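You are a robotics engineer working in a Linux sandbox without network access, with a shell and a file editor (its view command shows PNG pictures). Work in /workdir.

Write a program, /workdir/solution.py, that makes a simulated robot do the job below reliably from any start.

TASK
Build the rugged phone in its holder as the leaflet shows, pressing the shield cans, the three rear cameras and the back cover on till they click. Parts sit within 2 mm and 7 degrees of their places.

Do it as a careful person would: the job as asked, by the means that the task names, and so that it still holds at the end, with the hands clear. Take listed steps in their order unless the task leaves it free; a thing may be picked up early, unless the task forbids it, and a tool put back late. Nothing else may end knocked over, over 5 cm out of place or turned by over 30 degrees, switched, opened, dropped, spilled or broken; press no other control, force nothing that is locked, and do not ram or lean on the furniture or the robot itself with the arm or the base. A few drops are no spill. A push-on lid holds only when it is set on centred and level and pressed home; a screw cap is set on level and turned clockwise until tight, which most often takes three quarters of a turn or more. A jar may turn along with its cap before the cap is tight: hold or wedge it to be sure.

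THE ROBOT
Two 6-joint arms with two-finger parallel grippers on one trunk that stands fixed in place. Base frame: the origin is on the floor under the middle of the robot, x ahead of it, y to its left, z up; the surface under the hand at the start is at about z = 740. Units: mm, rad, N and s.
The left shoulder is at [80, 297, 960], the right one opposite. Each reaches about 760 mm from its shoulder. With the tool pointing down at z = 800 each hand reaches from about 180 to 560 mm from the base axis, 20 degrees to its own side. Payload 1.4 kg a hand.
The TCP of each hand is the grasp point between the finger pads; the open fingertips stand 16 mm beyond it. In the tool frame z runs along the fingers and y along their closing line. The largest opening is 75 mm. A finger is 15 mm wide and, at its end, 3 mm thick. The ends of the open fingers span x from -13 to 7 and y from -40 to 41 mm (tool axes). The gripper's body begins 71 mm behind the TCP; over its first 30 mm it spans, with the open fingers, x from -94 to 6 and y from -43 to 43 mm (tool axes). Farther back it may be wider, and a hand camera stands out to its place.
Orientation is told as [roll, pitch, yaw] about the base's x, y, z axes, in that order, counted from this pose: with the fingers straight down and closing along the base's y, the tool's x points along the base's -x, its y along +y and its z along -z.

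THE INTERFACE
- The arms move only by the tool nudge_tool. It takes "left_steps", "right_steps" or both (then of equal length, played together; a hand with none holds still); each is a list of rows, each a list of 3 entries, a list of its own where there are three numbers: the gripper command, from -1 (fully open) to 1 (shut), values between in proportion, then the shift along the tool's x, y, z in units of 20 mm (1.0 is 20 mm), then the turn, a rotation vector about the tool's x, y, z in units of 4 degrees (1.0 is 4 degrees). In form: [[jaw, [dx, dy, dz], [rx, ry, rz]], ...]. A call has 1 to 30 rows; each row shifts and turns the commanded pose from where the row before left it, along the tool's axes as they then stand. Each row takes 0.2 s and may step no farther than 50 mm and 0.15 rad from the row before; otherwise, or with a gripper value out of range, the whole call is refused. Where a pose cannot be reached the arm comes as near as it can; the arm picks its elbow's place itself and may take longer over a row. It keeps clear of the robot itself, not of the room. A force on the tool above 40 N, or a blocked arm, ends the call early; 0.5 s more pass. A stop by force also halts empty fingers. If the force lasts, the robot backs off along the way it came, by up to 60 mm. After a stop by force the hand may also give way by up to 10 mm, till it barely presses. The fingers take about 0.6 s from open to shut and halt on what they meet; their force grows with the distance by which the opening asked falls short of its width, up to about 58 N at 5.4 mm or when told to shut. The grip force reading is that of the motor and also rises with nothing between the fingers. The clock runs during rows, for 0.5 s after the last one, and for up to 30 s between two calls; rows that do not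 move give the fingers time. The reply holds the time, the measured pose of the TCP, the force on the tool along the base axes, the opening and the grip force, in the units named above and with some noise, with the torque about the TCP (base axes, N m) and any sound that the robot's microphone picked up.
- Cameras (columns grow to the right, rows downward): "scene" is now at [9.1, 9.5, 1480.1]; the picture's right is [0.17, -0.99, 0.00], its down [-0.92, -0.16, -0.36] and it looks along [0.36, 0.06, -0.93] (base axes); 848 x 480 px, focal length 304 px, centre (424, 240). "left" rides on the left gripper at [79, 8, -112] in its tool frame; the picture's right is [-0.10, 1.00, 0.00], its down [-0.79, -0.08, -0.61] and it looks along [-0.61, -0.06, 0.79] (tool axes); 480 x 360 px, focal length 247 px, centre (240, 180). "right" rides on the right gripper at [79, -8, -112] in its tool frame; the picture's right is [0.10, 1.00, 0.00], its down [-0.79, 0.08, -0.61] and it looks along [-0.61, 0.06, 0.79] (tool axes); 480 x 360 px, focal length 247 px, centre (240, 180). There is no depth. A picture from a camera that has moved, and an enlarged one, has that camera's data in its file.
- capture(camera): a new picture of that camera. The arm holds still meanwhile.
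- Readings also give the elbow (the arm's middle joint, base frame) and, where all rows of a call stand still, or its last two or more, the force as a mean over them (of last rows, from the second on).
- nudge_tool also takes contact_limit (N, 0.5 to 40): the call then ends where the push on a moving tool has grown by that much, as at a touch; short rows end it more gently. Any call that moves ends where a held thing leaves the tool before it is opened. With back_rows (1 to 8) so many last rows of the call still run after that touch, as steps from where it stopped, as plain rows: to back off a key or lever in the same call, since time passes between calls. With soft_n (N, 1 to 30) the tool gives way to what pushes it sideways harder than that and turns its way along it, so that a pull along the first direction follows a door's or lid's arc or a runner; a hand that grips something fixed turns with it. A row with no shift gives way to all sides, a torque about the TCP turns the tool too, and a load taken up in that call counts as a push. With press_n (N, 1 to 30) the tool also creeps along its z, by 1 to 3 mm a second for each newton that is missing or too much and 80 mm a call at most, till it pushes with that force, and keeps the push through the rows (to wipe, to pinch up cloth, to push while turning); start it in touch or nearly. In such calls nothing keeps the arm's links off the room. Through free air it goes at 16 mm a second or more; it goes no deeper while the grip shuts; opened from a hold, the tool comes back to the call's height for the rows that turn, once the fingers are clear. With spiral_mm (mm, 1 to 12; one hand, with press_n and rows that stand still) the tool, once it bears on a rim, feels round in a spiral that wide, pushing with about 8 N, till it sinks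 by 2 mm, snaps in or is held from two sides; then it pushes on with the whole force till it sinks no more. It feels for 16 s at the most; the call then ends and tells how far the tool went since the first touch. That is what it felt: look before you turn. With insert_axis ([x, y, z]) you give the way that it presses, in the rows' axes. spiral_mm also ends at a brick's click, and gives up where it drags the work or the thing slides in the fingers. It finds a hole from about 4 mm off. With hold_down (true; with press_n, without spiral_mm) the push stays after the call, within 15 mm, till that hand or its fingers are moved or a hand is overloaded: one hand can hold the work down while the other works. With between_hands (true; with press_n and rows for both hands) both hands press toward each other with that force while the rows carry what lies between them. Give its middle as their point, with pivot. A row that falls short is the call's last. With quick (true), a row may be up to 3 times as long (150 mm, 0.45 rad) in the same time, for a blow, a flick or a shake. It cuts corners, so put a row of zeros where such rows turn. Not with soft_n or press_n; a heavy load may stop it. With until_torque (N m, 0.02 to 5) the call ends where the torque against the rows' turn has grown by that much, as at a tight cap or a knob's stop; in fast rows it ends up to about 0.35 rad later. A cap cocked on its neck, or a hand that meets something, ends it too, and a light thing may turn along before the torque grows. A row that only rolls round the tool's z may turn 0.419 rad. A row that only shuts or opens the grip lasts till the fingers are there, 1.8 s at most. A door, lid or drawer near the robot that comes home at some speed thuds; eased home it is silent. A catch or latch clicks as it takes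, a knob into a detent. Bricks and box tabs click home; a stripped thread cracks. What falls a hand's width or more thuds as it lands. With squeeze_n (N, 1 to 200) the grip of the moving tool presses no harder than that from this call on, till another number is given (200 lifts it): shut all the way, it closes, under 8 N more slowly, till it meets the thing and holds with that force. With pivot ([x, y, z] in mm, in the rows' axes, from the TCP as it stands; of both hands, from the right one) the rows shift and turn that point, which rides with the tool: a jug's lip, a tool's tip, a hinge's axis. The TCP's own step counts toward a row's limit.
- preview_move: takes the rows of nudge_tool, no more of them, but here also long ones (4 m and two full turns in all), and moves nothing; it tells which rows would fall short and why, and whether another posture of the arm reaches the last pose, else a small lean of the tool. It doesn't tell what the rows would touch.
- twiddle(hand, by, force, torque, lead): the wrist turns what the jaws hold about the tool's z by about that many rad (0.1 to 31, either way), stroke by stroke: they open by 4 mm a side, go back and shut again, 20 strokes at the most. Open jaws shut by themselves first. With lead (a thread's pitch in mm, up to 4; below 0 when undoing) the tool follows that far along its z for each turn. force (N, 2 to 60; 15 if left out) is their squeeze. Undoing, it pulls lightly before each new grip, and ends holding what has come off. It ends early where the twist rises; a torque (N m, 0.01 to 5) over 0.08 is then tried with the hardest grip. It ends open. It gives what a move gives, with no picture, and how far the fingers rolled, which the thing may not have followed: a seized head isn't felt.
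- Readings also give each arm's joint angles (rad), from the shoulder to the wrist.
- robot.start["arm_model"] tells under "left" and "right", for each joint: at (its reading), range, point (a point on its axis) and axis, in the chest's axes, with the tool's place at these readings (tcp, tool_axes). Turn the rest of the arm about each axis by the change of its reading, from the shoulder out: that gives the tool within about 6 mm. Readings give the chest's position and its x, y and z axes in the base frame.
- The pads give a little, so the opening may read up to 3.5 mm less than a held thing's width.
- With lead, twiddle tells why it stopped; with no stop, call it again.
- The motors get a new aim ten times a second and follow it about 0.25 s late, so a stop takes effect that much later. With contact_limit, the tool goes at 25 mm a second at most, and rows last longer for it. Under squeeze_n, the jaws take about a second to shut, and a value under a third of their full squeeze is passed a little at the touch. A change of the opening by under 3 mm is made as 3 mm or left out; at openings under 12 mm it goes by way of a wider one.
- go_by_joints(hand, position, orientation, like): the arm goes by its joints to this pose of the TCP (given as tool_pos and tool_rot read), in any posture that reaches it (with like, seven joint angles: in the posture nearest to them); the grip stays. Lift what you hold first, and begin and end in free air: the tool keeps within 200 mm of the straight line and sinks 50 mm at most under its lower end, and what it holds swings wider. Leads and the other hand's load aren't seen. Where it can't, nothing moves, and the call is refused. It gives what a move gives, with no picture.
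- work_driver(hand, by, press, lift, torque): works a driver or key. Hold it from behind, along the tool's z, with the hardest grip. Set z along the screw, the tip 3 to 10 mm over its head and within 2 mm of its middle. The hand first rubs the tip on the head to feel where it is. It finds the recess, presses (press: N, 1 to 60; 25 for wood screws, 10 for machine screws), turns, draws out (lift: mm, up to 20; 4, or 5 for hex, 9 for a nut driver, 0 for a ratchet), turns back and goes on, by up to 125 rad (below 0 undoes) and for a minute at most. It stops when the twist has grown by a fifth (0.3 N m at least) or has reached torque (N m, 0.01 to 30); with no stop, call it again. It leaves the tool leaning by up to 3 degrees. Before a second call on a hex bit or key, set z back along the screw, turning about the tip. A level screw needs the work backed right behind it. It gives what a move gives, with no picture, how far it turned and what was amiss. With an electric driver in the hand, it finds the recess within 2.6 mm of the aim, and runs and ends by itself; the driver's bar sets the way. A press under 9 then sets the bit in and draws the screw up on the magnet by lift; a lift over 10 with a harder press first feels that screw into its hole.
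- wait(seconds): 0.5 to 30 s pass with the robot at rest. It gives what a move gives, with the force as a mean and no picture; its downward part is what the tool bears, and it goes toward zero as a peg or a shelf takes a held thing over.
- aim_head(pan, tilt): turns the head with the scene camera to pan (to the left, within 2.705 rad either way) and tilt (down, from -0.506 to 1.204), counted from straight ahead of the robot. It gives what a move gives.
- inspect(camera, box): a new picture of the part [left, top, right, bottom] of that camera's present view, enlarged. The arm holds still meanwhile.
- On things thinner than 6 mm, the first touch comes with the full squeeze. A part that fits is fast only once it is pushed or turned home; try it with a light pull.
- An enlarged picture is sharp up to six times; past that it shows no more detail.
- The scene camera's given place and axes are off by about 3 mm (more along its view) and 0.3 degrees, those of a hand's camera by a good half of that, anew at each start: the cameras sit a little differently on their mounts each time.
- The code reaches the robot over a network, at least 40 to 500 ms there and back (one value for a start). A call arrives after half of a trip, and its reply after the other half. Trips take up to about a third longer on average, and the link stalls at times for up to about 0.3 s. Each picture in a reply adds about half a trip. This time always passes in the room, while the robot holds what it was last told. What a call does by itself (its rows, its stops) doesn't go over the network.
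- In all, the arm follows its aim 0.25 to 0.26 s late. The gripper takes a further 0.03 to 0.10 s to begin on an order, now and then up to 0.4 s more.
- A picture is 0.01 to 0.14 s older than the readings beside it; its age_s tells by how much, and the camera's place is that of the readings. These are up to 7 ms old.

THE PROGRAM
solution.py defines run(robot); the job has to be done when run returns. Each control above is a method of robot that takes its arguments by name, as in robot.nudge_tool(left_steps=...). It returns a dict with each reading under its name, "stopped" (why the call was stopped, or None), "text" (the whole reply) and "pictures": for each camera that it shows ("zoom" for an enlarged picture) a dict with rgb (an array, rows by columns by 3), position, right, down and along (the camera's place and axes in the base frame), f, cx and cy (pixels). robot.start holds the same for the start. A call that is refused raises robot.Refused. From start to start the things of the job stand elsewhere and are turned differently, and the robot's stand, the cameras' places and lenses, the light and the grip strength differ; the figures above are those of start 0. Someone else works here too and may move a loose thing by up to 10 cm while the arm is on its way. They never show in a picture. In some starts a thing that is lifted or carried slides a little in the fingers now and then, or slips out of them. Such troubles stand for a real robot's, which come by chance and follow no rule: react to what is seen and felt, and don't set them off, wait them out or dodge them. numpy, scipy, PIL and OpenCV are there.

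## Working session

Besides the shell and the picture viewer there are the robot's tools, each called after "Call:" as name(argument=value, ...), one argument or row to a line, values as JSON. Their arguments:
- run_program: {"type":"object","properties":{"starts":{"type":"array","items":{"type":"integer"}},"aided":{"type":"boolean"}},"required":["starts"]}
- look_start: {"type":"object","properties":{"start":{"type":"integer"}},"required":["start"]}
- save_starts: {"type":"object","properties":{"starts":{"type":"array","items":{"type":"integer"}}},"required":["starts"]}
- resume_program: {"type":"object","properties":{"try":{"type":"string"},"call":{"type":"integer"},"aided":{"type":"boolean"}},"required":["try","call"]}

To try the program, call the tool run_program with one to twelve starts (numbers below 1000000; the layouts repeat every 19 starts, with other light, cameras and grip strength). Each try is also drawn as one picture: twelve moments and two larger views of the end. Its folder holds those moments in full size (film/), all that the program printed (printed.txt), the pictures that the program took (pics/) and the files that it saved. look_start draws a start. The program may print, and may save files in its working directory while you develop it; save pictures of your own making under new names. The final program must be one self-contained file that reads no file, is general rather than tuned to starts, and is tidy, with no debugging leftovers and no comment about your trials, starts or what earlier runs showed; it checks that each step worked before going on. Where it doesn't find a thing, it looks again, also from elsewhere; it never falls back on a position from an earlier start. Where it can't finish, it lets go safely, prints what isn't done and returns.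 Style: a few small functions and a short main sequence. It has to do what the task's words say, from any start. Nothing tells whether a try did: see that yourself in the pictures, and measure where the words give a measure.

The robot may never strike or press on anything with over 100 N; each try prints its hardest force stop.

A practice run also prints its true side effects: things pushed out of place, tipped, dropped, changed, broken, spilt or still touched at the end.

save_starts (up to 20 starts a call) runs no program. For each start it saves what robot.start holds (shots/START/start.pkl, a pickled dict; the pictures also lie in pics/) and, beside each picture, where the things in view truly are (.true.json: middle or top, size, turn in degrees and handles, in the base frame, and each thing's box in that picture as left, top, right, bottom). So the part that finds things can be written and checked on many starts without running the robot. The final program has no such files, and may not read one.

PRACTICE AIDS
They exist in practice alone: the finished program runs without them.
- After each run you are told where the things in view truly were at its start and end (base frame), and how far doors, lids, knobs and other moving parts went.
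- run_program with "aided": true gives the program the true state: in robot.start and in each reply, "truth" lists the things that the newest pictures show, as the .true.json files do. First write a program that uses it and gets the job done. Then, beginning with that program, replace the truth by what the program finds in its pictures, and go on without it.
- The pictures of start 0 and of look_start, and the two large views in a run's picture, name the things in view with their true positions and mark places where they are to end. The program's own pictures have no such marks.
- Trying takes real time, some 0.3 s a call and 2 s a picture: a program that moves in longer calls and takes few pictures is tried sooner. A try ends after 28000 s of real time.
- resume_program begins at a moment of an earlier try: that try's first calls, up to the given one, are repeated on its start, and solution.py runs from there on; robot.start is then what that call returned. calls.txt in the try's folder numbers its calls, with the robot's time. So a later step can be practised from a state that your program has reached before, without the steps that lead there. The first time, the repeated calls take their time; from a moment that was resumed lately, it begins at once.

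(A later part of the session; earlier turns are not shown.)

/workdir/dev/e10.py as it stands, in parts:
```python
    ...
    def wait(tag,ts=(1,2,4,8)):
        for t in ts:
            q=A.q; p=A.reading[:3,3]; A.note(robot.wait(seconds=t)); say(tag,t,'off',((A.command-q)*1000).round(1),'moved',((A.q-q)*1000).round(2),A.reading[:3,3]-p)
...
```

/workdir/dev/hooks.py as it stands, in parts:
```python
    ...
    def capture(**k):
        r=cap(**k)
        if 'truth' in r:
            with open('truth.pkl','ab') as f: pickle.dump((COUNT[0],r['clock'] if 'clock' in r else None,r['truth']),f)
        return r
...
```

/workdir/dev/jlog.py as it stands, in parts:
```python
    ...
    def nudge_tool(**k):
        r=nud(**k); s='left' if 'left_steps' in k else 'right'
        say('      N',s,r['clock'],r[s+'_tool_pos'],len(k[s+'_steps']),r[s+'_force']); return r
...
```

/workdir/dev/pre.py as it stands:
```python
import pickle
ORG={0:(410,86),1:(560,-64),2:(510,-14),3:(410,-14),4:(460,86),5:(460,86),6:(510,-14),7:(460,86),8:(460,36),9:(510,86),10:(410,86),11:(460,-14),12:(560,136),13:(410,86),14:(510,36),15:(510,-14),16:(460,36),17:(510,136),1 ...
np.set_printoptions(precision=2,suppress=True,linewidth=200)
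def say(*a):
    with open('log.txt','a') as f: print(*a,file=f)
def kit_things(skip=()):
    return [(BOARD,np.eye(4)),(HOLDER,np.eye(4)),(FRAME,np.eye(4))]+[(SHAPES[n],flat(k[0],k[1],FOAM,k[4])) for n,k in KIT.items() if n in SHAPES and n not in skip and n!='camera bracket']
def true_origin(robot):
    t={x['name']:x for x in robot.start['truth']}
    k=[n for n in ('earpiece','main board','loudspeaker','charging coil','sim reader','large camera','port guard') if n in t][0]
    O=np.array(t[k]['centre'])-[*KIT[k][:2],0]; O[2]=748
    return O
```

```bash
cd /workdir && cat > dev/t85.py <<'E'
import glob,pickle,sys,numpy as np,os
exec(open('/workdir/dev/pre.py').read().split('np.set_print')[0])
def load(f):
    out=[]
    with open(f,'rb') as h:
        while True:
            try: out.append(pickle.load(h))
            except EOFError: return out
for f in sorted(glob.glob('/workdir/runs/*/truth.pkl')):
    run=f.split('/')[-2]; st=int(run.split('start')[1]); O=np.array([*ORG[st%19],748]); seen={}
    for n,c,truth in load(f):
        for t in truth:
            if t.get('tilt',0)>40 and t['name'] not in seen:
                seen[t['name']]=1; print(run,n,t['name'],(np.array(t['centre'])-O).round(),t['tilt'])
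E
python3 dev/t85.py; grep -E "held thing left" runs/0[5-8]*/log.txt | grep :FAILED | cut -c1-90;  grep -B1 -E "^STOP.*row [12] .*held thing left" runs/0[5-8]*/log.txt | cut -c1-150
```

```text
034_start38 28 main board [  3. 148.  18.] 82
043_start23 148 camera bracket [ 1. 18. 32.] 141
043_start23 197 antenna strip [-30. -35.  19.] 48
043_start28 106 earpiece [ 0. 71. 22.] 51
043_start28 106 headphone socket [-26.  74.  21.] 90
043_start28 128 selfie camera [26. 69. 22.] 43
048_start36 84 antenna strip [32. 14. 19.] 54
054_start41 87 port guard [  0. -80.  25.] 91
055_start58 112 antenna strip [33. 14. 19.] 60
057_start17 58 charge port board [ -20. -123.    2.] 156
057_start17 117 port guard [  -9. -106.    7.] 123
057_start6 94 charge port board [ -97. -237.    2.] 180
057_start8 30 main board [  4. 126.   2.] 180
057_start8 206 port guard [  -1. -122.    3.] 180
059_start85 23 headphone socket [ 54. 323.   7.] 45
062_start100 91 antenna strip [ -49. -314.    2.] 90
062_start110 27 selfie camera [ 63. 273.   3.] 180
070_start129 92 port guard [ -5. -99.  15.] 46
070_start134 92 antenna strip [32. 14. 19.] 56
071_start136 76 camera bracket [-220.  135.   66.] 42
073_start148 494 port guard [  1. -74.  26.] 51
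073_start148 582 antenna strip [-31. -34.  19.] 45
073_start149 144 selfie camera [ 54. 147.   3.] 180
073_start149 182 short shield can [-10. 276.   2.] 180
073_start149 391 small camera [23. 54. 24.] 180
073_start149 461 antenna strip [-33. -22.  21.] 90
073_start150 126 earpiece [ 20. 139.   6.] 90
073_start150 315 short shield can [-36. 275.   5.] 90
073_start150 776 port guard [ -58. -168.    7.] 180
073_start150 1137 antenna strip [   0. -322.    2.] 90
073_start151 116 small camera [  8. 143.   5.] 169
073_start151 254 charge port board [  -4. -104.    7.] 69
073_start151 605 antenna strip [ -79. -308.    2.] 90
073_start152 47 headphone socket [ 27. 282.   6.] 90
073_start152 139 selfie camera [ 22. 271.   3.] 180
073_start152 443 small camera [-113.  306.    4.] 180
073_start153 210 vibration motor [  26. -118.    7.] 90
073_start153 300 antenna strip [ -23. -290.    2.] 90
073_start154 97 long shield can [-27. 211.   2.] 180
073_start154 277 loudspeaker [ -13. -110.    3.] 180
073_start154 320 vibration motor [  38. -327.    3.] 180
073_start155 27 main board [  2. 122.   2.] 180
073_start156 35 headphone socket [  2. 235.   3.] 180
073_start156 189 loudspeaker [ -20. -107.    3.] 180
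073_start156 221 small camera [ 13. 142.   6.] 117
073_start156 431 antenna strip [ -38. -177.    2.] 90
073_start157 66 main board [  3. 130.   2.] 180
073_start158 73 selfie camera [ 45. 108.   3.] 180
073_start158 517 large camera [-20.  49.  26.] 162
073_start158 765 port guard [ -63. -194.    3.] 180
073_start159 91 selfie camera [ 32. 186.   3.] 180
073_start159 220 vibration motor [  33. -304.    3.] 180
073_start159 309 sim reader [ 31. -48.  21.] 180
073_start159 469 port guard [ -97. -268.    3.] 180
073_start159 999 antenna strip [35. 14. 19.] 42
074_start164 225 port guard [  0. -80.  24.] 41
076_start180 133 antenna strip [34. 14. 19.] 55
076_start182 176 camera bracket [ 0. 53. 35.] 59
080_start185 39 headphone socket [ 76. 308.   3.] 180
080_start190 98 charge port board [-120. -270.    3.] 145
runs/055_start40/log.txt:FAILED battery stopped in row 15 (right hand): the held thing lef
runs/056_start74/log.txt:FAILED charge port board stopped in row 8 (left hand): the held t
runs/056_start77/log.txt:FAILED battery stopped in row 6 (right hand): the held thing left
runs/057_start17/log.txt:FAILED main board the held thing left the tool [('left', 0.0), ('
runs/057_start17/log.txt:FAILED camera bracket the held thing left the tool [('left', 0.0)
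runs/057_start17/log.txt:FAILED charge port board the held thing left the tool [('left', 0
runs/057_start17/log.txt:FAILED port guard the held thing left the tool [('left', 0.0), ('
runs/057_start17/log.txt:FAILED battery the held thing left the tool [('left', 0.0), ('rig
runs/057_start17/log.txt:FAILED charging coil the held thing left the tool [('left', 0.0),
runs/057_start17/log.txt:FAILED back cover the held thing left the tool [('left', 0.0), ('
runs/057_start4/log.txt:FAILED main board the held thing left the tool [('left', 0.0), ('r
runs/057_start4/log.txt:FAILED camera bracket the held thing left the tool [('left', 0.0),
runs/057_start4/log.txt:FAILED charge port board the held thing left the tool [('left', 47
runs/057_start4/log.txt:FAILED port guard the held thing left the tool [('left', 75.1), ('
runs/057_start4/log.txt:FAILED battery the held thing left the tool [('left', 25.9), ('rig
runs/057_start4/log.txt:FAILED charging coil the held thing left the tool [('left', 0.0), 
runs/057_start4/log.txt:FAILED back cover the held thing left the tool [('left', 0.0), ('r
runs/057_start6/log.txt:FAILED main board the held thing left the tool [('left', 0.0), ('r
runs/057_start6/log.txt:FAILED camera bracket the held thing left the tool [('left', 0.0),
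runs/057_start6/log.txt:FAILED charge port board the held thing left the tool [('left', 75
runs/057_start6/log.txt:FAILED port guard the held thing left the tool [('left', 75.0), ('
runs/057_start6/log.txt:FAILED battery the held thing left the tool [('left', 75.0), ('rig
runs/057_start6/log.txt:FAILED charging coil the held thing left the tool [('left', 75.0),
runs/057_start6/log.txt:FAILED back cover the held thing left the tool [('left', 75.0), ('
runs/057_start8/log.txt:FAILED main board the held thing left the tool [('left', 0.0), ('r
runs/057_start8/log.txt:FAILED camera bracket the held thing left the tool [('left', 0.0),
runs/057_start8/log.txt:FAILED charge port board the held thing left the tool [('left', 75
runs/057_start8/log.txt:FAILED port guard the held thing left the tool [('left', 75.0), ('
runs/057_start8/log.txt:FAILED battery the held thing left the tool [('left', 75.0), ('rig
runs/057_start8/log.txt:FAILED charging coil the held thing left the tool [('left', 0.0), 
runs/057_start8/log.txt:FAILED back cover the held thing left the tool [('left', 0.0), ('r
runs/058_start1/log.txt:FAILED main board the held thing left the tool [('left', 0.0), ('r
runs/058_start1/log.txt:FAILED main board the held thing left the tool [('left', 74.9), ('
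runs/058_start1/log.txt:FAILED charge port board the held thing left the tool [('left', 47
runs/058_start1/log.txt:FAILED charge port board stopped in row 3 (right hand): the held t
runs/058_start1/log.txt:FAILED charge port board stopped in row 5 (right hand): the held t
runs/058_start10/log.txt:FAILED main board the held thing left the tool [('left', 0.0), ('
runs/058_start10/log.txt:FAILED main board the held thing left the tool [('left', 0.0), ('
runs/058_start10/log.txt:FAILED charge port board the held thing left the tool [('left', 4
runs/058_start10/log.txt:FAILED charge port board the held thing left the tool [('left', 4
runs/058_start10/log.txt:FAILED charge port board stopped in row 6 (right hand): the held 
runs/058_start4/log.txt:FAILED main board the held thing left the tool [('left', 0.0), ('r
runs/058_start4/log.txt:FAILED main board the held thing left the tool [('left', 0.0), ('r
runs/058_start4/log.txt:FAILED charge port board the held thing left the tool [('left', 75
runs/058_start4/log.txt:FAILED charge port board the held thing left the tool [('left', 75
runs/058_start6/log.txt:FAILED main board the held thing left the tool [('left', 0.0), ('r
runs/058_start6/log.txt:FAILED main board the held thing left the tool [('left', 0.0), ('r
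runs/058_start6/log.txt:FAILED charge port board the held thing left the tool [('left', 75
runs/058_start6/log.txt:FAILED charge port board the held thing left the tool [('left', 75
runs/058_start8/log.txt:FAILED main board the held thing left the tool [('left', 0.0), ('r
runs/058_start8/log.txt:FAILED main board the held thing left the tool [('left', 0.0), ('r
runs/058_start8/log.txt:FAILED charge port board the held thing left the tool [('left', 75
runs/058_start8/log.txt:FAILED charge port board the held thing left the tool [('left', 75
runs/058_start9/log.txt:FAILED main board the held thing left the tool [('left', 0.0), ('r
runs/058_start9/log.txt:FAILED main board the held thing left the tool [('left', 0.0), ('r
runs/058_start9/log.txt:FAILED charge port board stopped in row 2 (left hand): the held th
runs/058_start9/log.txt:FAILED charge port board the held thing left the tool [('left', 0.
runs/058_start9/log.txt:FAILED charge port board the held thing left the tool [('left', 0.
runs/059_start82/log.txt:FAILED charge port board stopped in row 3 (right hand): the held 
runs/059_start96/log.txt:FAILED short shield can stopped in row 2 (right hand): the held t
runs/068_start114/log.txt:FAILED battery stopped in row 7 (right hand): the held thing lef
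runs/068_start116/log.txt:FAILED charge port board stopped in row 11 (right hand): the hel
runs/068_start123/log.txt:FAILED selfie camera stopped in row 4 (left hand): the held thin
runs/070_start129/log.txt:FAILED far antenna strip stopped in row 3 (right hand): the held
runs/070_start135/log.txt:FAILED battery stopped in row 8 (right hand): the held thing lef
runs/071_start145/log.txt:FAILED charge port board stopped in row 9 (left hand): the held 
runs/071_start145/log.txt:FAILED near antenna strip stopped in row 2 (left hand): the held
runs/071_start146/log.txt:FAILED camera bracket stopped in row 23 (left hand): the held th
runs/073_start148/log.txt:FAILED headphone socket the held thing left the tool [('left', 0
runs/073_start148/log.txt:FAILED small camera the held thing left the tool [('left', 0.0),
runs/073_start148/log.txt:FAILED camera bracket the held thing left the tool [('left', 0.0
runs/073_start148/log.txt:FAILED near antenna strip the held thing left the tool [('left',
runs/073_start148/log.txt:FAILED battery the held thing left the tool [('left', 40.0), ('r
runs/073_start149/log.txt:FAILED main board the held thing left the tool [('left', 0.8), (
runs/073_start149/log.txt:FAILED earpiece the held thing left the tool [('left', 0.0), ('r
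runs/073_start149/log.txt:FAILED selfie camera the held thing left the tool [('left', 0.0)
runs/073_start149/log.txt:FAILED small camera the held thing left the tool [('left', 0.0),
runs/073_start149/log.txt:FAILED camera bracket the held thing left the tool [('left', 0.0
runs/073_start149/log.txt:FAILED vibration motor the held thing left the tool [('left', 47
runs/073_start149/log.txt:FAILED sim reader the held thing left the tool [('left', 47.0), 
runs/073_start149/log.txt:FAILED near antenna strip the held thing left the tool [('left',
runs/073_start149/log.txt:FAILED back cover the held thing left the tool [('left', 0.0), (
runs/073_start150/log.txt:FAILED main board the held thing left the tool [('left', 0.0), (
runs/073_start150/log.txt:FAILED headphone socket the held thing left the tool [('left', 0
runs/073_start150/log.txt:FAILED earpiece the held thing left the tool [('left', 0.0), ('r
runs/073_start150/log.txt:FAILED selfie camera the held thing left the tool [('left', 0.0)
runs/073_start150/log.txt:FAILED long shield can the held thing left the tool [('left', 0.
runs/073_start150/log.txt:FAILED short shield can stopped in row 3 (left hand): the held t
runs/073_start150/log.txt:FAILED small camera the held thing left the tool [('left', 0.0),
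runs/073_start150/log.txt:FAILED port guard the held thing left the tool [('left', 0.7), (
runs/073_start150/log.txt:FAILED far antenna strip the held thing left the tool [('left', 
runs/073_start150/log.txt:FAILED near antenna strip the held thing left the tool [('left',
runs/073_start150/log.txt:FAILED battery the held thing left the tool [('left', 0.3), ('ri
runs/073_start150/log.txt:FAILED battery stopped in row 7 (left hand): the held thing left
runs/073_start151/log.txt:FAILED selfie camera the held thing left the tool [('left', 0.0)
runs/073_start151/log.txt:FAILED short shield can the held thing left the tool [('left', 0
runs/073_start151/log.txt:FAILED small camera the held thing left the tool [('left', 0.0),
runs/073_start151/log.txt:FAILED camera bracket the held thing left the tool [('left', 0.0
runs/073_start151/log.txt:FAILED charge port board the held thing left the tool [('left', 
runs/073_start151/log.txt:FAILED port guard the held thing left the tool [('left', 39.9), 
runs/073_start151/log.txt:FAILED near antenna strip the held thing left the tool [('left',
runs/073_start151/log.txt:FAILED battery the held thing left the tool [('left', 74.9), ('r
runs/073_start152/log.txt:FAILED main board the held thing left the tool [('left', 0.0), (
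runs/073_start152/log.txt:FAILED headphone socket the held thing left the tool [('left', 0
runs/073_start152/log.txt:FAILED selfie camera the held thing left the tool [('left', 0.0)
runs/073_start152/log.txt:FAILED medium camera the held thing left the tool [('left', 0.0)
runs/073_start152/log.txt:FAILED small camera the held thing left the tool [('left', 0.0),
runs/073_start152/log.txt:FAILED camera bracket the held thing left the tool [('left', 0.0
runs/073_start152/log.txt:FAILED battery the held thing left the tool [('left', 40.0), ('r
runs/073_start152/log.txt:FAILED back cover the held thing left the tool [('left', 0.0), (
runs/073_start153/log.txt:FAILED long shield can the held thing left the tool [('left', 0.
runs/073_start153/log.txt:FAILED small camera the held thing left the tool [('left', 0.0),
runs/073_start153/log.txt:FAILED vibration motor the held thing left the tool [('left', 46
runs/073_start153/log.txt:FAILED far antenna strip the held thing left the tool [('left', 
runs/073_start153/log.txt:FAILED charging coil the held thing left the tool [('left', 75.0
runs/073_start153/log.txt:FAILED back cover the held thing left the tool [('left', 75.0), 
runs/073_start154/log.txt:FAILED long shield can the held thing left the tool [('left', 0.
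runs/073_start154/log.txt:FAILED medium camera the held thing left the tool [('left', 0.0)
runs/073_start154/log.txt:FAILED small camera the held thing left the tool [('left', 0.0),
runs/073_start154/log.txt:FAILED loudspeaker the held thing left the tool [('left', 39.9),
runs/073_start154/log.txt:FAILED vibration motor the held thing left the tool [('left', 39
runs/073_start154/log.txt:FAILED charge port board the held thing left the tool [('left', 
runs/073_start154/log.txt:FAILED near antenna strip the held thing left the tool [('left',
runs/073_start154/log.txt:FAILED battery the held thing left the tool [('left', 75.0), ('r
runs/073_start154/log.txt:FAILED charging coil the held thing left the tool [('left', 75.0
runs/073_start155/log.txt:FAILED main board the held thing left the tool [('left', 0.0), (
runs/073_start156/log.txt:FAILED headphone socket the held thing left the tool [('left', 0
runs/073_start156/log.txt:FAILED long shield can the held thing left the tool [('left', 0.
runs/073_start156/log.txt:FAILED small camera the held thing left the tool [('left', 0.0),
runs/073_start156/log.txt:FAILED loudspeaker the held thing left the tool [('left', 47.2),
runs/073_start156/log.txt:FAILED charge port board the held thing left the tool [('left', 
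runs/073_start156/log.txt:FAILED port guard the held thing left the tool [('left', 58.3), 
runs/073_start156/log.txt:FAILED near antenna strip the held thing left the tool [('left',
runs/073_start156/log.txt:FAILED charging coil the held thing left the tool [('left', 0.0)
runs/073_start156/log.txt:FAILED back cover the held thing left the tool [('left', 0.0), (
runs/073_start157/log.txt:FAILED main board the held thing left the tool [('left', 0.0), (
runs/073_start158/log.txt:FAILED headphone socket the held thing left the tool [('left', 0
runs/073_start158/log.txt:FAILED earpiece the held thing left the tool [('left', 0.0), ('r
runs/073_start158/log.txt:FAILED selfie camera the held thing left the tool [('left', 1.0)
runs/073_start158/log.txt:FAILED short shield can the held thing left the tool [('left', 0
runs/073_start158/log.txt:FAILED large camera the held thing left the tool [('left', 0.0),
runs/073_start158/log.txt:FAILED medium camera the held thing left the tool [('left', 0.0)
runs/073_start158/log.txt:FAILED port guard the held thing left the tool [('left', 39.9), 
runs/073_start158/log.txt:FAILED far antenna strip the held thing left the tool [('left', 
runs/073_start158/log.txt:FAILED charging coil the held thing left the tool [('left', 74.9
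runs/073_start158/log.txt:FAILED back cover the held thing left the tool [('left', 74.9), 
runs/073_start159/log.txt:FAILED main board the held thing left the tool [('left', 0.0), (
runs/073_start159/log.txt:FAILED earpiece the held thing left the tool [('left', 0.0), ('r
runs/073_start159/log.txt:FAILED selfie camera the held thing left the tool [('left', 0.0)
runs/073_start159/log.txt:FAILED long shield can the held thing left the tool [('left', 0.
runs/073_start159/log.txt:FAILED short shield can the held thing left the tool [('left', 0
runs/073_start159/log.txt:FAILED camera bracket the held thing left the tool [('left', 0.0
runs/073_start159/log.txt:FAILED vibration motor the held thing left the tool [('left', 47
runs/073_start159/log.txt:FAILED sim reader the held thing left the tool [('left', 74.9), 
runs/073_start159/log.txt:FAILED charge port board the held thing left the tool [('left', 
runs/073_start159/log.txt:FAILED port guard the held thing left the tool [('left', 74.9), 
runs/074_start167/log.txt:FAILED battery stopped in row 7 (right hand): the held thing lef
runs/076_start181/log.txt:FAILED battery stopped in row 9 (right hand): the held thing lef
runs/080_start190/log.txt:FAILED charge port board stopped in row 7 (right hand): the held
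runs/058_start9/log.txt-    settle 0 [0.12 1.1  0.55]
runs/058_start9/log.txt:STOP stopped in row 2 (left hand): the held thing left the tool; the commanded pose is now the measured one [ 3.7 -3.7 -0.4] 1
--
runs/059_start96/log.txt-    settle 0 [0.23 0.52 0.35]
runs/059_start96/log.txt:STOP stopped in row 2 (right hand): the held thing left the tool; the commanded pose is now the measured one [-1.2 -2.2 -0.5]
--
runs/071_start145/log.txt-  gripped 3.8 of 5 in hand [-0.2   0.59 -0.59] [-0.09  0.05 -0.05]
runs/071_start145/log.txt:STOP stopped in row 2 (left hand): the held thing left the tool; the commanded pose is now the measured one [-0.7  0.2 -0.1]
--
runs/073_start158/log.txt-    settle 0 [ 0.05 -0.16  0.09]
runs/073_start158/log.txt:STOP stopped in row 1 (right hand): the held thing left the tool; the commanded pose is now the measured one [-2.2 -0.9  0.2
--
runs/080_start185/log.txt-    settle 0 [ 0.68 -0.88  0.47]
runs/080_start185/log.txt:STOP stopped in row 2 (left hand): the held thing left the tool; the commanded pose is now the measured one [-2.6 -0.8  1.6]
```

```bash
cd /workdir && cp -r src src_080 && cat > solution.py <<'E'
import numpy as np
def run(robot):
    def show(r): print(r.get('clock'), r['left_tool_pos'], r['left_tool_rot'], r['left_width'], r['left_gripper_force'], r['left_force'], r.get('stopped'), [t['centre']+[t['tilt']] for t in r.get('truth',[]) if 'headphone' in t['name']])
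    show(robot.start)
    z=[1.0,[0,0,0],[0,0,0]]
    r=robot.nudge_tool(left_steps=[z,z],squeeze_n=30); show(r); print(r['text'][-300:])
    show(robot.capture(camera='left'))
    show(robot.wait(seconds=1))
E
sed -n 140,152p runs/080_start185/calls.txt
```

```text
140 226.7 s inspect
141 229.9 s nudge_tool
142 230.7 s go_by_joints
143 237.2 s nudge_tool
144 238.4 s nudge_tool
145 238.4 s capture
146 238.6 s inspect
147 241.8 s nudge_tool
148 241.9 s capture
149 242.1 s inspect
150 244.2 s nudge_tool
151 245.0 s go_by_joints
152 249.2 s nudge_tool
```

Call:
resume_program(
  try="080_start185",
  call=149,
  aided=true,
)

```text
start 185: the program crashed; ended at 244 s after 2 calls; force stops 0; side effects: rp jack is still touched; picture: runs/081_start185/film.png
truly, at the start (base frame, mm): earpiece middle [553.0, 261.0, 759.0], turned 0.0 degrees; selfie camera middle [553.0, 311.0, 759.0], turned -90.0 degrees; headphone socket middle [553.0, 358.0, 759.0], turned -90.0 degrees; loudspeaker middle [553.0, -219.0, 759.0], turned -90.0 degrees; vibration motor middle [553.0, -279.0, 759.0], turned -90.0 degrees; sim reader middle [488.0, -219.0, 759.0], turned 0.0 degrees; antenna strip middle [498.0, -279.0, 759.0], turned -90.0 degrees; antenna strip middle [453.0, -279.0, 759.0], turned -90.0 degrees; main board middle [513.0, 196.0, 758.0], turned -90.0 degrees; camera bracket middle [464.0, 213.0, 756.0], turned 73.0 degrees; charge port board middle [383.0, -219.0, 758.0], turned -90.0 degrees; port guard middle [383.0, -279.0, 759.0], turned -90.0 degrees; flat battery middle [523.0, -132.0, 760.0], turned -90.0 degrees; charging coil middle [388.0, -134.0, 758.0], turned -90.0 degrees; long shield can middle [483.0, 261.0, 758.0], turned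 -90.0 degrees; short shield can middle [483.0, 311.0, 758.0], turned 0.0 degrees
truly, at the end (base frame, mm): earpiece middle [553.0, 261.0, 759.0], turned 0.0 degrees; selfie camera middle [553.0, 311.0, 759.0], turned -90.0 degrees; headphone socket middle [554.0, 358.0, 759.0], turned -90.0 degrees; loudspeaker middle [553.0, -219.0, 759.0], turned -90.0 degrees; vibration motor middle [553.0, -279.0, 759.0], turned -90.0 degrees; sim reader middle [488.0, -219.0, 759.0], turned 0.0 degrees; antenna strip middle [498.0, -279.0, 759.0], turned -90.0 degrees; antenna strip middle [453.0, -279.0, 759.0], turned -90.0 degrees; main board middle [510.0, 83.0, 768.0], turned -90.0 degrees; camera bracket middle [350.0, 276.0, 751.0], turned 0.0 degrees; charge port board middle [383.0, -219.0, 758.0], turned -90.0 degrees; port guard middle [383.0, -279.0, 759.0], turned -90.0 degrees; flat battery middle [523.0, -132.0, 760.0], turned -90.0 degrees; charging coil middle [388.0, -134.0, 758.0], turned -90.0 degrees; long shield can middle [483.0, 261.0, 758.0], turned -90.0 degrees; short shield can middle [483.0, 311.0, 758.0], turned 0.0 degrees
242.1 [552.5, 358.3, 777.1] [-0.005, -0.058, -1.583] 37.0 0.1 [-2.3, -0.3, -0.2] None [[553.0, 358.0, 759.0, 0]]
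244.1 [554.1, 358.0, 779.6] [-0.002, -0.058, -1.583] 13.8 29.4 [1.3, 0.3, -0.1] None [[554.0, 358.0, 759.0, 0]]
 75.1
right_gripper_force: 0.0
right_joint angles: [-0.408, -0.058, 0.0, 1.944, 1.234, 1.522, -0.426]
right_elbow: [63.9, -301.9, 1224.0]
left joints allow a turn about the tool's z of: [0.349, -0.873]
chest position: [0.0, -0.2, 959.9]
chest axes: [[1.0, 0.0, 0.0], [0.0, 1.0, 0.0], [0.0, 0.0, 1.0]]
Traceback (most recent call last):
  File "solution.py", line 7, in run
    show(robot.capture(camera='left'))
    ~~~~^^^^^^^^^^^^^^^^^^^^^^^^^^^^^^
  File "solution.py", line 3, in show
    def show(r): print(r.get('clock'), r['left_tool_pos'], r['left_tool_rot'], r['left_width'], r['left_gripper_force'], r['left_force'], r.get('stopped'), [t['centre']+[t['tilt']] for t in r.get('truth',[]) if 'headphone' in t['name']])
                                       ~^^^^^^^^^^^^^^^^^
KeyError: 'left_tool_pos'
```

```bash
cd /workdir && cat > solution.py <<'E'
import numpy as np
def run(robot):
    def show(w,r): print(w,r.get('clock'), r['left_tool_pos'], r['left_tool_rot'], r['left_width'], r['left_gripper_force'], r['left_force'], r.get('stopped'), r['left_joint angles'])
    show('start',robot.start)
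    show('wait',robot.wait(seconds=2))
    row=lambda w:[1-w/37.5,[0,0,0],[0,0,0]]
    show('zero',robot.nudge_tool(left_steps=[row(37)]*2))
    show('to 19',robot.nudge_tool(left_steps=[row(19)]*2))
    show('wait',robot.wait(seconds=1))
    show('shut',robot.nudge_tool(left_steps=[row(0)]*2,squeeze_n=30))
    show('wait',robot.wait(seconds=1))
E
grep -h "crept" runs/07[46]*/log.txt runs/080*/log.txt | wc -l; grep -h "crept" runs/07[46]*/log.txt runs/080*/log.txt | awk '{print}' | head -40 | tr '\n' ';'; grep -h gripped runs/07[46]*/log.txt runs/080*/log.txt | wc -l
```

```text
12
  crept [ 1.27 -0.44  1.18];  crept [-0.22 -1.25  1.32];  crept [-0.3  -0.96  1.34];  crept [1.43 1.72 2.88];  crept [1.41 0.08 1.48];  crept [0.39 0.44 1.78];  crept [ 0.18 -1.77  1.6 ];  crept [ 0.6  -1.    1.21];  crept [-2.17  4.18  9.5 ];  crept [-0.38  0.15 -1.41];  crept [-1.25 -0.12  2.13];  crept [ 1.13 -0.47  1.74];766
```

Call:
resume_program(
  try="080_start185",
  call=149,
)

```text
start 185: the program ran to its end; ended at 252 s after 6 calls; force stops 0; side effects: rp jack is still touched; picture: runs/082_start185/film.png
truly, at the start (base frame, mm): earpiece middle [553.0, 261.0, 759.0], turned 0.0 degrees; selfie camera middle [553.0, 311.0, 759.0], turned -90.0 degrees; headphone socket middle [553.0, 358.0, 759.0], turned -90.0 degrees; loudspeaker middle [553.0, -219.0, 759.0], turned -90.0 degrees; vibration motor middle [553.0, -279.0, 759.0], turned -90.0 degrees; sim reader middle [488.0, -219.0, 759.0], turned 0.0 degrees; antenna strip middle [498.0, -279.0, 759.0], turned -90.0 degrees; antenna strip middle [453.0, -279.0, 759.0], turned -90.0 degrees; main board middle [513.0, 196.0, 758.0], turned -90.0 degrees; camera bracket middle [464.0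, 213.0, 756.0], turned 73.0 degrees; charge port board middle [383.0, -219.0, 758.0], turned -90.0 degrees; port guard middle [383.0, -279.0, 759.0], turned -90.0 degrees; flat battery middle [523.0, -132.0, 760.0], turned -90.0 degrees; charging coil middle [388.0, -134.0, 758.0], turned -90.0 degrees; long shield can middle [483.0, 261.0, 758.0], turned -90.0 degrees; short shield can middle [483.0, 311.0, 758.0], turned 0.0 degrees
truly, at the end (base frame, mm): earpiece middle [553.0, 261.0, 759.0], turned 0.0 degrees; selfie camera middle [553.0, 311.0, 759.0], turned -90.0 degrees; headphone socket middle [561.0, 358.0, 759.0], turned -86.0 degrees; loudspeaker middle [553.0, -219.0, 759.0], turned -90.0 degrees; vibration motor middle [553.0, -279.0, 759.0], turned -90.0 degrees; sim reader middle [488.0, -219.0, 759.0], turned 0.0 degrees; antenna strip middle [498.0, -279.0, 759.0], turned -90.0 degrees; antenna strip middle [453.0, -279.0, 759.0], turned -90.0 degrees; main board middle [510.0, 83.0, 768.0], turned -90.0 degrees; camera bracket middle [350.0, 276.0, 751.0], turned 0.0 degrees; charge port board middle [383.0, -219.0, 758.0], turned -90.0 degrees; port guard middle [383.0, -279.0, 759.0], turned -90.0 degrees; flat battery middle [523.0, -132.0, 760.0], turned -90.0 degrees; charging coil middle [388.0, -134.0, 758.0], turned -90.0 degrees; long shield can middle [483.0, 261.0, 758.0], turned -90.0 degrees; short shield can middle [483.0, 311.0, 758.0], turned 0.0 degrees
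start 242.1 [552.5, 358.1, 777.1] [-0.005, -0.058, -1.583] 37.0 0.0 [-2.5, 1.0, -0.7] None [-0.049, 1.068, 0.0, 1.014, 1.07, 1.513, -1.63]
wait 244.7 [552.6, 358.1, 777.2] [-0.005, -0.058, -1.583] 37.0 0.0 [-1.8, -0.8, 0.1] None [-0.049, 1.068, 0.0, 1.012, 1.07, 1.513, -1.63]
zero 245.6 [552.6, 358.1, 777.3] [-0.005, -0.058, -1.583] 37.0 0.1 [-1.2, -0.9, -0.6] None [-0.049, 1.068, 0.0, 1.012, 1.07, 1.513, -1.63]
to 19 247.2 [554.3, 357.9, 779.4] [-0.002, -0.057, -1.583] 18.9 0.1 [0.6, 0.1, -0.4] None [-0.047, 1.068, 0.0, 1.004, 1.075, 1.513, -1.63]
wait 248.7 [554.3, 357.9, 779.3] [-0.002, -0.057, -1.583] 18.9 0.1 [0.4, 0.3, -0.3] None [-0.047, 1.068, 0.0, 1.004, 1.075, 1.513, -1.63]
shut 250.2 [553.0, 359.2, 780.2] [-0.007, -0.051, -1.581] 0.5 0.0 [-1.5, -0.2, 0.4] None [-0.049, 1.066, 0.0, 1.004, 1.08, 1.52, -1.63]
wait 251.8 [553.0, 359.2, 780.2] [-0.007, -0.051, -1.581] 0.5 0.1 [-1.5, 0.8, 0.4] None [-0.049, 1.066, 0.0, 1.004, 1.08, 1.52, -1.63]
```

```bash
cd /workdir && for r in 068_start114 070_start135 074_start167 076_start181 059_start82 068_start116 071_start145 080_start190 068_start123; do echo "== $r"; grep -vE 'settle|creep' runs/$r/log.txt | grep -m1 -B5 -E "^STOP.*held thing left" | grep -E "cost|gripped|STOP" | sed 's/: the held thing.*measured one//; s/ stopped in row [0-9]* (.*hand)[^[]*$//' | cut -c1-130; done; awk '$2>850 && $2<880' runs/080_start190/calls.txt
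```

```text
== 068_start114
battery right 90 20 cost 1.75 [21 12]  clock 1481.2
  gripped 52.9 of 54 in hand [-0.45 -0.33 -0.36] [ 0.04  0.03 -0.19]
STOP
== 070_start135
  gripped 53.1 of 54 in hand [-1.12 -1.18 -0.06] [ 0.12 -0.07  0.05]
STOP
== 074_start167
battery right 90 15 cost 1.71 [21 12]  clock 1332.7
  gripped 53.3 of 54 in hand [ 0.28 -0.44  0.19] [ 0.04 -0.26  0.14]
STOP
== 076_start181
battery right 90 20 cost 1.36 [21 12]  clock 976.1
  gripped 53.0 of 54 in hand [ 0.27  0.51 -0.16] [ 0.06 -0.11  0.31]
STOP
== 059_start82
charge port board right 90 10 cost 0.23 [np.float64(22.0), np.float64(12.0)]  clock 1114.7
  gripped 45.4 of 46 in hand [-0.57 -0.45 -0.11] [0.08 0.09 0.21]
STOP
== 068_start116
charge port board right 90 10 cost 0.72 [22  8]  clock 1321.9
  gripped 45.3 of 46 in hand [ 0.38 -0.81 -0.31] [ 0.18 -0.27  0.34]
STOP
== 071_start145
charge port board left 270 35 cost 5.65 [22 12]  clock 1037.1
  gripped 45.1 of 46 in hand [-1.39 -0.06 -0.26] [-0.37 -0.05 -0.34]
STOP
== 080_start190
charge port board right 90 10 cost 0.67 [22  8]  clock 853.0
  gripped 45.3 of 46 in hand [-0.13 -0.16 -0.3 ] [ 0.03 -0.13 -0.05]
STOP
== 068_start123
selfie camera left 270 15 cost 2.27 [8 8]  clock 431.2
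  gripped 10.8 of 12 in hand [ 0.14  0.61 -0.84] [-0.21  0.18 -0.23]
STOP
496 850.9 s nudge_tool
497 853.0 s nudge_tool
498 853.2 s capture
499 853.8 s inspect
500 854.7 s preview_move
501 855.0 s preview_move
502 855.4 s preview_move
503 855.5 s preview_move
504 855.7 s preview_move
505 856.0 s preview_move
506 858.1 s nudge_tool
507 859.1 s go_by_joints
508 859.3 s preview_move
509 865.8 s nudge_tool
510 866.0 s capture
511 866.3 s inspect
512 869.8 s nudge_tool
513 870.0 s capture
514 870.4 s inspect
515 873.1 s nudge_tool
516 875.9 s nudge_tool
517 876.8 s go_by_joints
518 879.4 s wait
```

```bash
cd /workdir && cat dev/id.sh; cat dev/lib.py | head -20; f=$(grep -o 'dev/t[0-9]*\.py' dev/id.sh | head -1); cat $f; cat dev/ed.py; sed -n 1,20p dev/pre.py; ls dev/e2*.py; cat dev/e27.py
```

```text
cd /workdir; export OMP_NUM_THREADS=1 OPENBLAS_NUM_THREADS=1
(python3 dev/t62.py 0 "$@" > /tmp/a0.txt 2>&1 &  python3 dev/t62.py 1 "$@" > /tmp/a1.txt 2>&1; wait); cat /tmp/a0.txt /tmp/a1.txt | cut -c1-200
import glob,json,pickle,os,sys,time
for f in sorted(glob.glob('/workdir/src/[a-x]_*.py')): exec(compile(open(f).read(),f,'exec'))
np.set_printoptions(precision=2,suppress=True,linewidth=160)
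ORG={0:(410,86),1:(560,-64),2:(510,-14),3:(410,-14),4:(460,86),5:(460,86),6:(510,-14),7:(460,86),8:(460,36),9:(510,86),10:(410,86),11:(460,-14),12:(560,136),13:(410,86),14:(510,36),15:(510,-14),16:(460,36),17:(510,136),18:(510,86)}
def loadpic(f):
    f=f.replace('.png','').replace('.json','')
    c=json.load(open(f+'.json')); c['rgb']=cv2.imread(f+'.png')[...,::-1].copy(); return c
def loadview(f,start):
    c=loadpic(f); v=View(c,pose(-np.array([*ORG[start%19],748.]))@camera_pose(c)); v.name=f; return v
def kit_things(skip=()):
    return [(BOARD,np.eye(4)),(HOLDER,np.eye(4)),(FRAME,np.eye(4))]+[(SHAPES[n],flat(k[0],k[1],FOAM,k[4])) for n,k in KIT.items() if n in SHAPES and n not in skip and n!='camera bracket']
def draw(view,edges,s=2,reach=3):
    im=cv2.resize(view.rgb.astype(np.uint8)[...,::-1],None,fx=s,fy=s,interpolation=cv2.INTER_CUBIC)
    m=cv2.resize(view.free,im.shape[1::-1],interpolation=cv2.INTER_NEAREST)==0
    im[m]=im[m]//2+np.array([60,0,60],np.uint8)
    for e in edges:
        if not len(e.points): continue
        f,st=peaks(e.responses(reach),np.zeros(len(e.points)),1.0)
        for p,ok in zip(view.pixels(e.points),(st>.35)&(abs(f)<1.2)):
            cv2.circle(im,tuple(np.rint(((p+.5)*s-.5)*16).astype(int)),16,(0,255,0) if ok else (0,0,255),-1,cv2.LINE_AA,4)
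# regression of identify() on the examinations of drop runs and real mishaps
exec(open('/workdir/dev/show.py').read().split("if __name__")[0]); import re; cv2.setNumThreads(1); VERBOSE=False
src=open('/workdir/src/g_job.py').read(); code=src[src.index('def resting'):src.index('def find(bench')]
for old,new in zip(sys.argv[2::2],sys.argv[3::2]):
    assert old in code,old
    code=code.replace(old,new)
code=code.replace("    needed = ","    LAST[:]=share,evidence(solids,T,close,others),buried(name,T,others),np.linalg.norm(carry(T,(0,0,extent(name)[2]/2))-P)\n    needed = "); LAST=[]; ALL=[]
exec(code)
rows=[]
for d in sorted(glob.glob('/workdir/runs/05[78]*'))+["/workdir/runs/056_start74"]+sorted(glob.glob("/workdir/runs/059*"))+sorted(glob.glob("/workdir/runs/0[67][801]_start1??")):
    f=open(d+'/truth.pkl','rb'); R=[]; O=np.array([*ORG[int(d.split('start')[1])%19],748]); seen=set()
    while True:
        try: R.append(pickle.load(f))
        except EOFError: break
    for l in open(d+'/log.txt'):
        m=re.search(r'\[(\d+)\]   examined ([a-z ]+) \[',l)
        if not m or m[2]=='back cover' or (d.split("/")[-1][:3]>="059" and (int(m[1])<(13 if "059" in d else 40) or len(seen)>3 or 'antenna' in m[2])): continue
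        n=int(m[1]); t=[t for k,_,T in R if k<n-3 for t in T if t['name'].endswith(m[2])]
        if not t: continue
        t=t[-1]
        g=loadloc(d.split('/')[-1],n-4)['guess']; key=(m[2],*(g[:3,3]/3).round())
        if key not in seen: rows.append((d.split('/')[-1],n,m[2],np.array(t['centre'])-O,t['yaw']+90,t.get('tilt',0),g))
        seen.add(key)
if os.environ.get('HARD'): keep=pickle.load(open('/workdir/dev/hard.pkl','rb')); rows=[r for r in rows if r[:2] in keep or r[0][:3]>'071']
out=Counter(); bad=[]; t0=time.time()
for run,n,name,p,yaw,tilt,g in rows[int(sys.argv[1])::2]:
    d=loadloc(run,n); near=np.linalg.norm((g[:3,3]-p)[:2])<20 and g[2,3]<35 and tilt<60
    P=p
    try: T=identify(name,g,g@pose((9,0,0)),pose(PARTS[name][0]) if not PARTS[name][1] else pose(PARTS["main board"][0])@pose(PARTS[name][0]),d['views'],d['others'])
    except Lost: T=None
    ok=T is not None and np.linalg.norm(carry(T,(0,0,extent(name)[2]/2))-p)<3.5 and abs((yaw_of(T)-yaw+180)%(180 if name in ('charging coil','sim reader','battery') else 360)-(0 if name in ('charging coil','sim reader','battery') else 180)-(180 if name in ('charging coil','sim reader','battery') and (yaw_of(T)-yaw)%180>90 else 0))<6 and abs(lean_of(T)-tilt)<5
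    k='ok' if ok else 'WRONG' if T is not None else 'MISS' if near else 'rejected'; out[k]+=1
    ALL.append((run,n,name,k,*LAST))
    if k.isupper(): bad.append(str(np.array(LAST))+'%s %s:%d %s t%d g%s %s'%(k,run[1:].replace('_start','/'),n,name[-7:],tilt,(g[:3,3]-p).round(),'' if T is None else '%s %d %d'%((T[:3,3]-p).round(),yaw_of(T)-yaw,lean_of(T))))
print(dict(out),round((time.time()-t0)/sum(out.values()),1),'s each'); print(*bad,sep='\n')
pickle.dump(ALL,open('/tmp/id%s.pkl'%sys.argv[1],'wb'))
def sub(f,a,b,n=1):
    s=open('/workdir/src/'+f).read(); assert s.count(a)>=1,(f,a); assert n!=1 or s.count(a)==1,(f,a,s.count(a)); open('/workdir/src/'+f,'w').write(s.replace(a,b))
def between(f,a,b,new):
    s=open('/workdir/src/'+f).read(); i=s.index(a); j=s.index(b,i) if b else len(s); open('/workdir/src/'+f,'w').write(s[:i]+new+s[j:])
import pickle
ORG={0:(410,86),1:(560,-64),2:(510,-14),3:(410,-14),4:(460,86),5:(460,86),6:(510,-14),7:(460,86),8:(460,36),9:(510,86),10:(410,86),11:(460,-14),12:(560,136),13:(410,86),14:(510,36),15:(510,-14),16:(460,36),17:(510,136),18:(510,86)}
np.set_printoptions(precision=2,suppress=True,linewidth=200)
def say(*a):
    with open('log.txt','a') as f: print(*a,file=f)
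def kit_things(skip=()):
    return [(BOARD,np.eye(4)),(HOLDER,np.eye(4)),(FRAME,np.eye(4))]+[(SHAPES[n],flat(k[0],k[1],FOAM,k[4])) for n,k in KIT.items() if n in SHAPES and n not in skip and n!='camera bracket']
def true_origin(robot):
    t={x['name']:x for x in robot.start['truth']}
    k=[n for n in ('earpiece','main board','loudspeaker','charging coil','sim reader','large camera','port guard') if n in t][0]
    O=np.array(t[k]['centre'])-[*KIT[k][:2],0]; O[2]=748
    return O
dev/e2.py
dev/e20.py
dev/e21.py
dev/e22.py
dev/e23.py
dev/e24.py
dev/e25.py
dev/e26.py
dev/e27.py
dev/e28.py
def run(robot):
    bench=resumed(robot,164,'back cover',{'back cover':flat(-135.35,-17.61,0,-179.1)})
    for arm in bench.arms: arm.park()
    for arm in bench.arms[::-1]: take_bearings(bench,arm); calibrate(bench,arm)
    try: fit_part(bench,'back cover')
    except Failed as why: say('GAVE UP',why)
    for arm in bench.arms: arm.park()
```

```bash
cd /workdir && grep -n "def can_go" -A8 src/e_arm.py; grep -n "for bulge" -A12 src/e_arm.py; cat dev/t80.py | head -30
```

```text
274:    def can_go(self, target):
275-        """Whether there is a way to a pose, with some room to spare toward the robot."""
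276-        with suppress(Failed):
277-            return (flat(*self.errors[9:]) @ target)[0, 3] > NEAR or self.route(pose((-4, 0, -4)) @ target) is not None
278-        return False
279-
280-    def go(self, target, jaw, level=CARRY):
281-        """Goes up to a level, and only there takes on an opening of the fingers, over to a pose and down to it."""
282-        self.parked = False
267:        for bulge in (0, 40, 90):
268-            poses[:, :3, 3] = places[0] + share * (places[1] - places[0]) + np.sqrt(np.sin(np.pi * share)) * (bulge, 0, 0)
269-            path = self.inverse(poses, path, 6)[0]
270-            if not self.meets_body([*path[::count // 24 + 1], *self.column(q, [height, 0])]):
271-                return path, height
272-        return None
273-
274-    def can_go(self, target):
275-        """Whether there is a way to a pose, with some room to spare toward the robot."""
276-        with suppress(Failed):
277-            return (flat(*self.errors[9:]) @ target)[0, 3] > NEAR or self.route(pose((-4, 0, -4)) @ target) is not None
278-        return False
279-
import sys,os
exec(open('/workdir/dev/lib.py').read())
exec(open('/workdir/dev/t17.py').read().split("if __name__")[0].replace("exec(open('/workdir/dev/lib.py').read())",''))
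for n,(x,y,yaw) in ((3,(-171,247,168)),(13,(-190,258,-92)),(0,(-194,197,70)),(10,(-201,140,-36))):
    arms=fake_arms(n); name='camera bracket'
    where={k:kit_place(k) for k in KIT}; where['back cover']=flat(-160,10,0,0); where[name]=flat(x,y,0,yaw)
    for k in list(PARTS)[:9]: where[k]=(where[PARTS[k][1]] if PARTS[k][1] else np.eye(4))@pose(PARTS[k][0])
    goal=pose(PARTS[name][0]); things=[(BOARD,np.eye(4)),(HOLDER,np.eye(4)),(FRAME,np.eye(4))]+[(SHAPES[k],T) for k,T in where.items() if k!=name]
    print('L',n)
    for ends in ({0:where[name],1:goal},{0:where[name]},{1:goal}):
        print('  ',list(ends),[(g.arm.side,g.yaw,int(g.tilt),round(g.cost,1),g.gaps.tolist()) for g in good_grips(arms,name,ends,things)])
    c,g,p=stopover(arms,name,good_grips(arms,name,{0:where[name]},things),where[name][:3,3],goal,things)
    print('   stopover',c,g and (g.arm.side,g.yaw,g.tilt),p is not None and (p[:3,3],yaw_of(p)))
```

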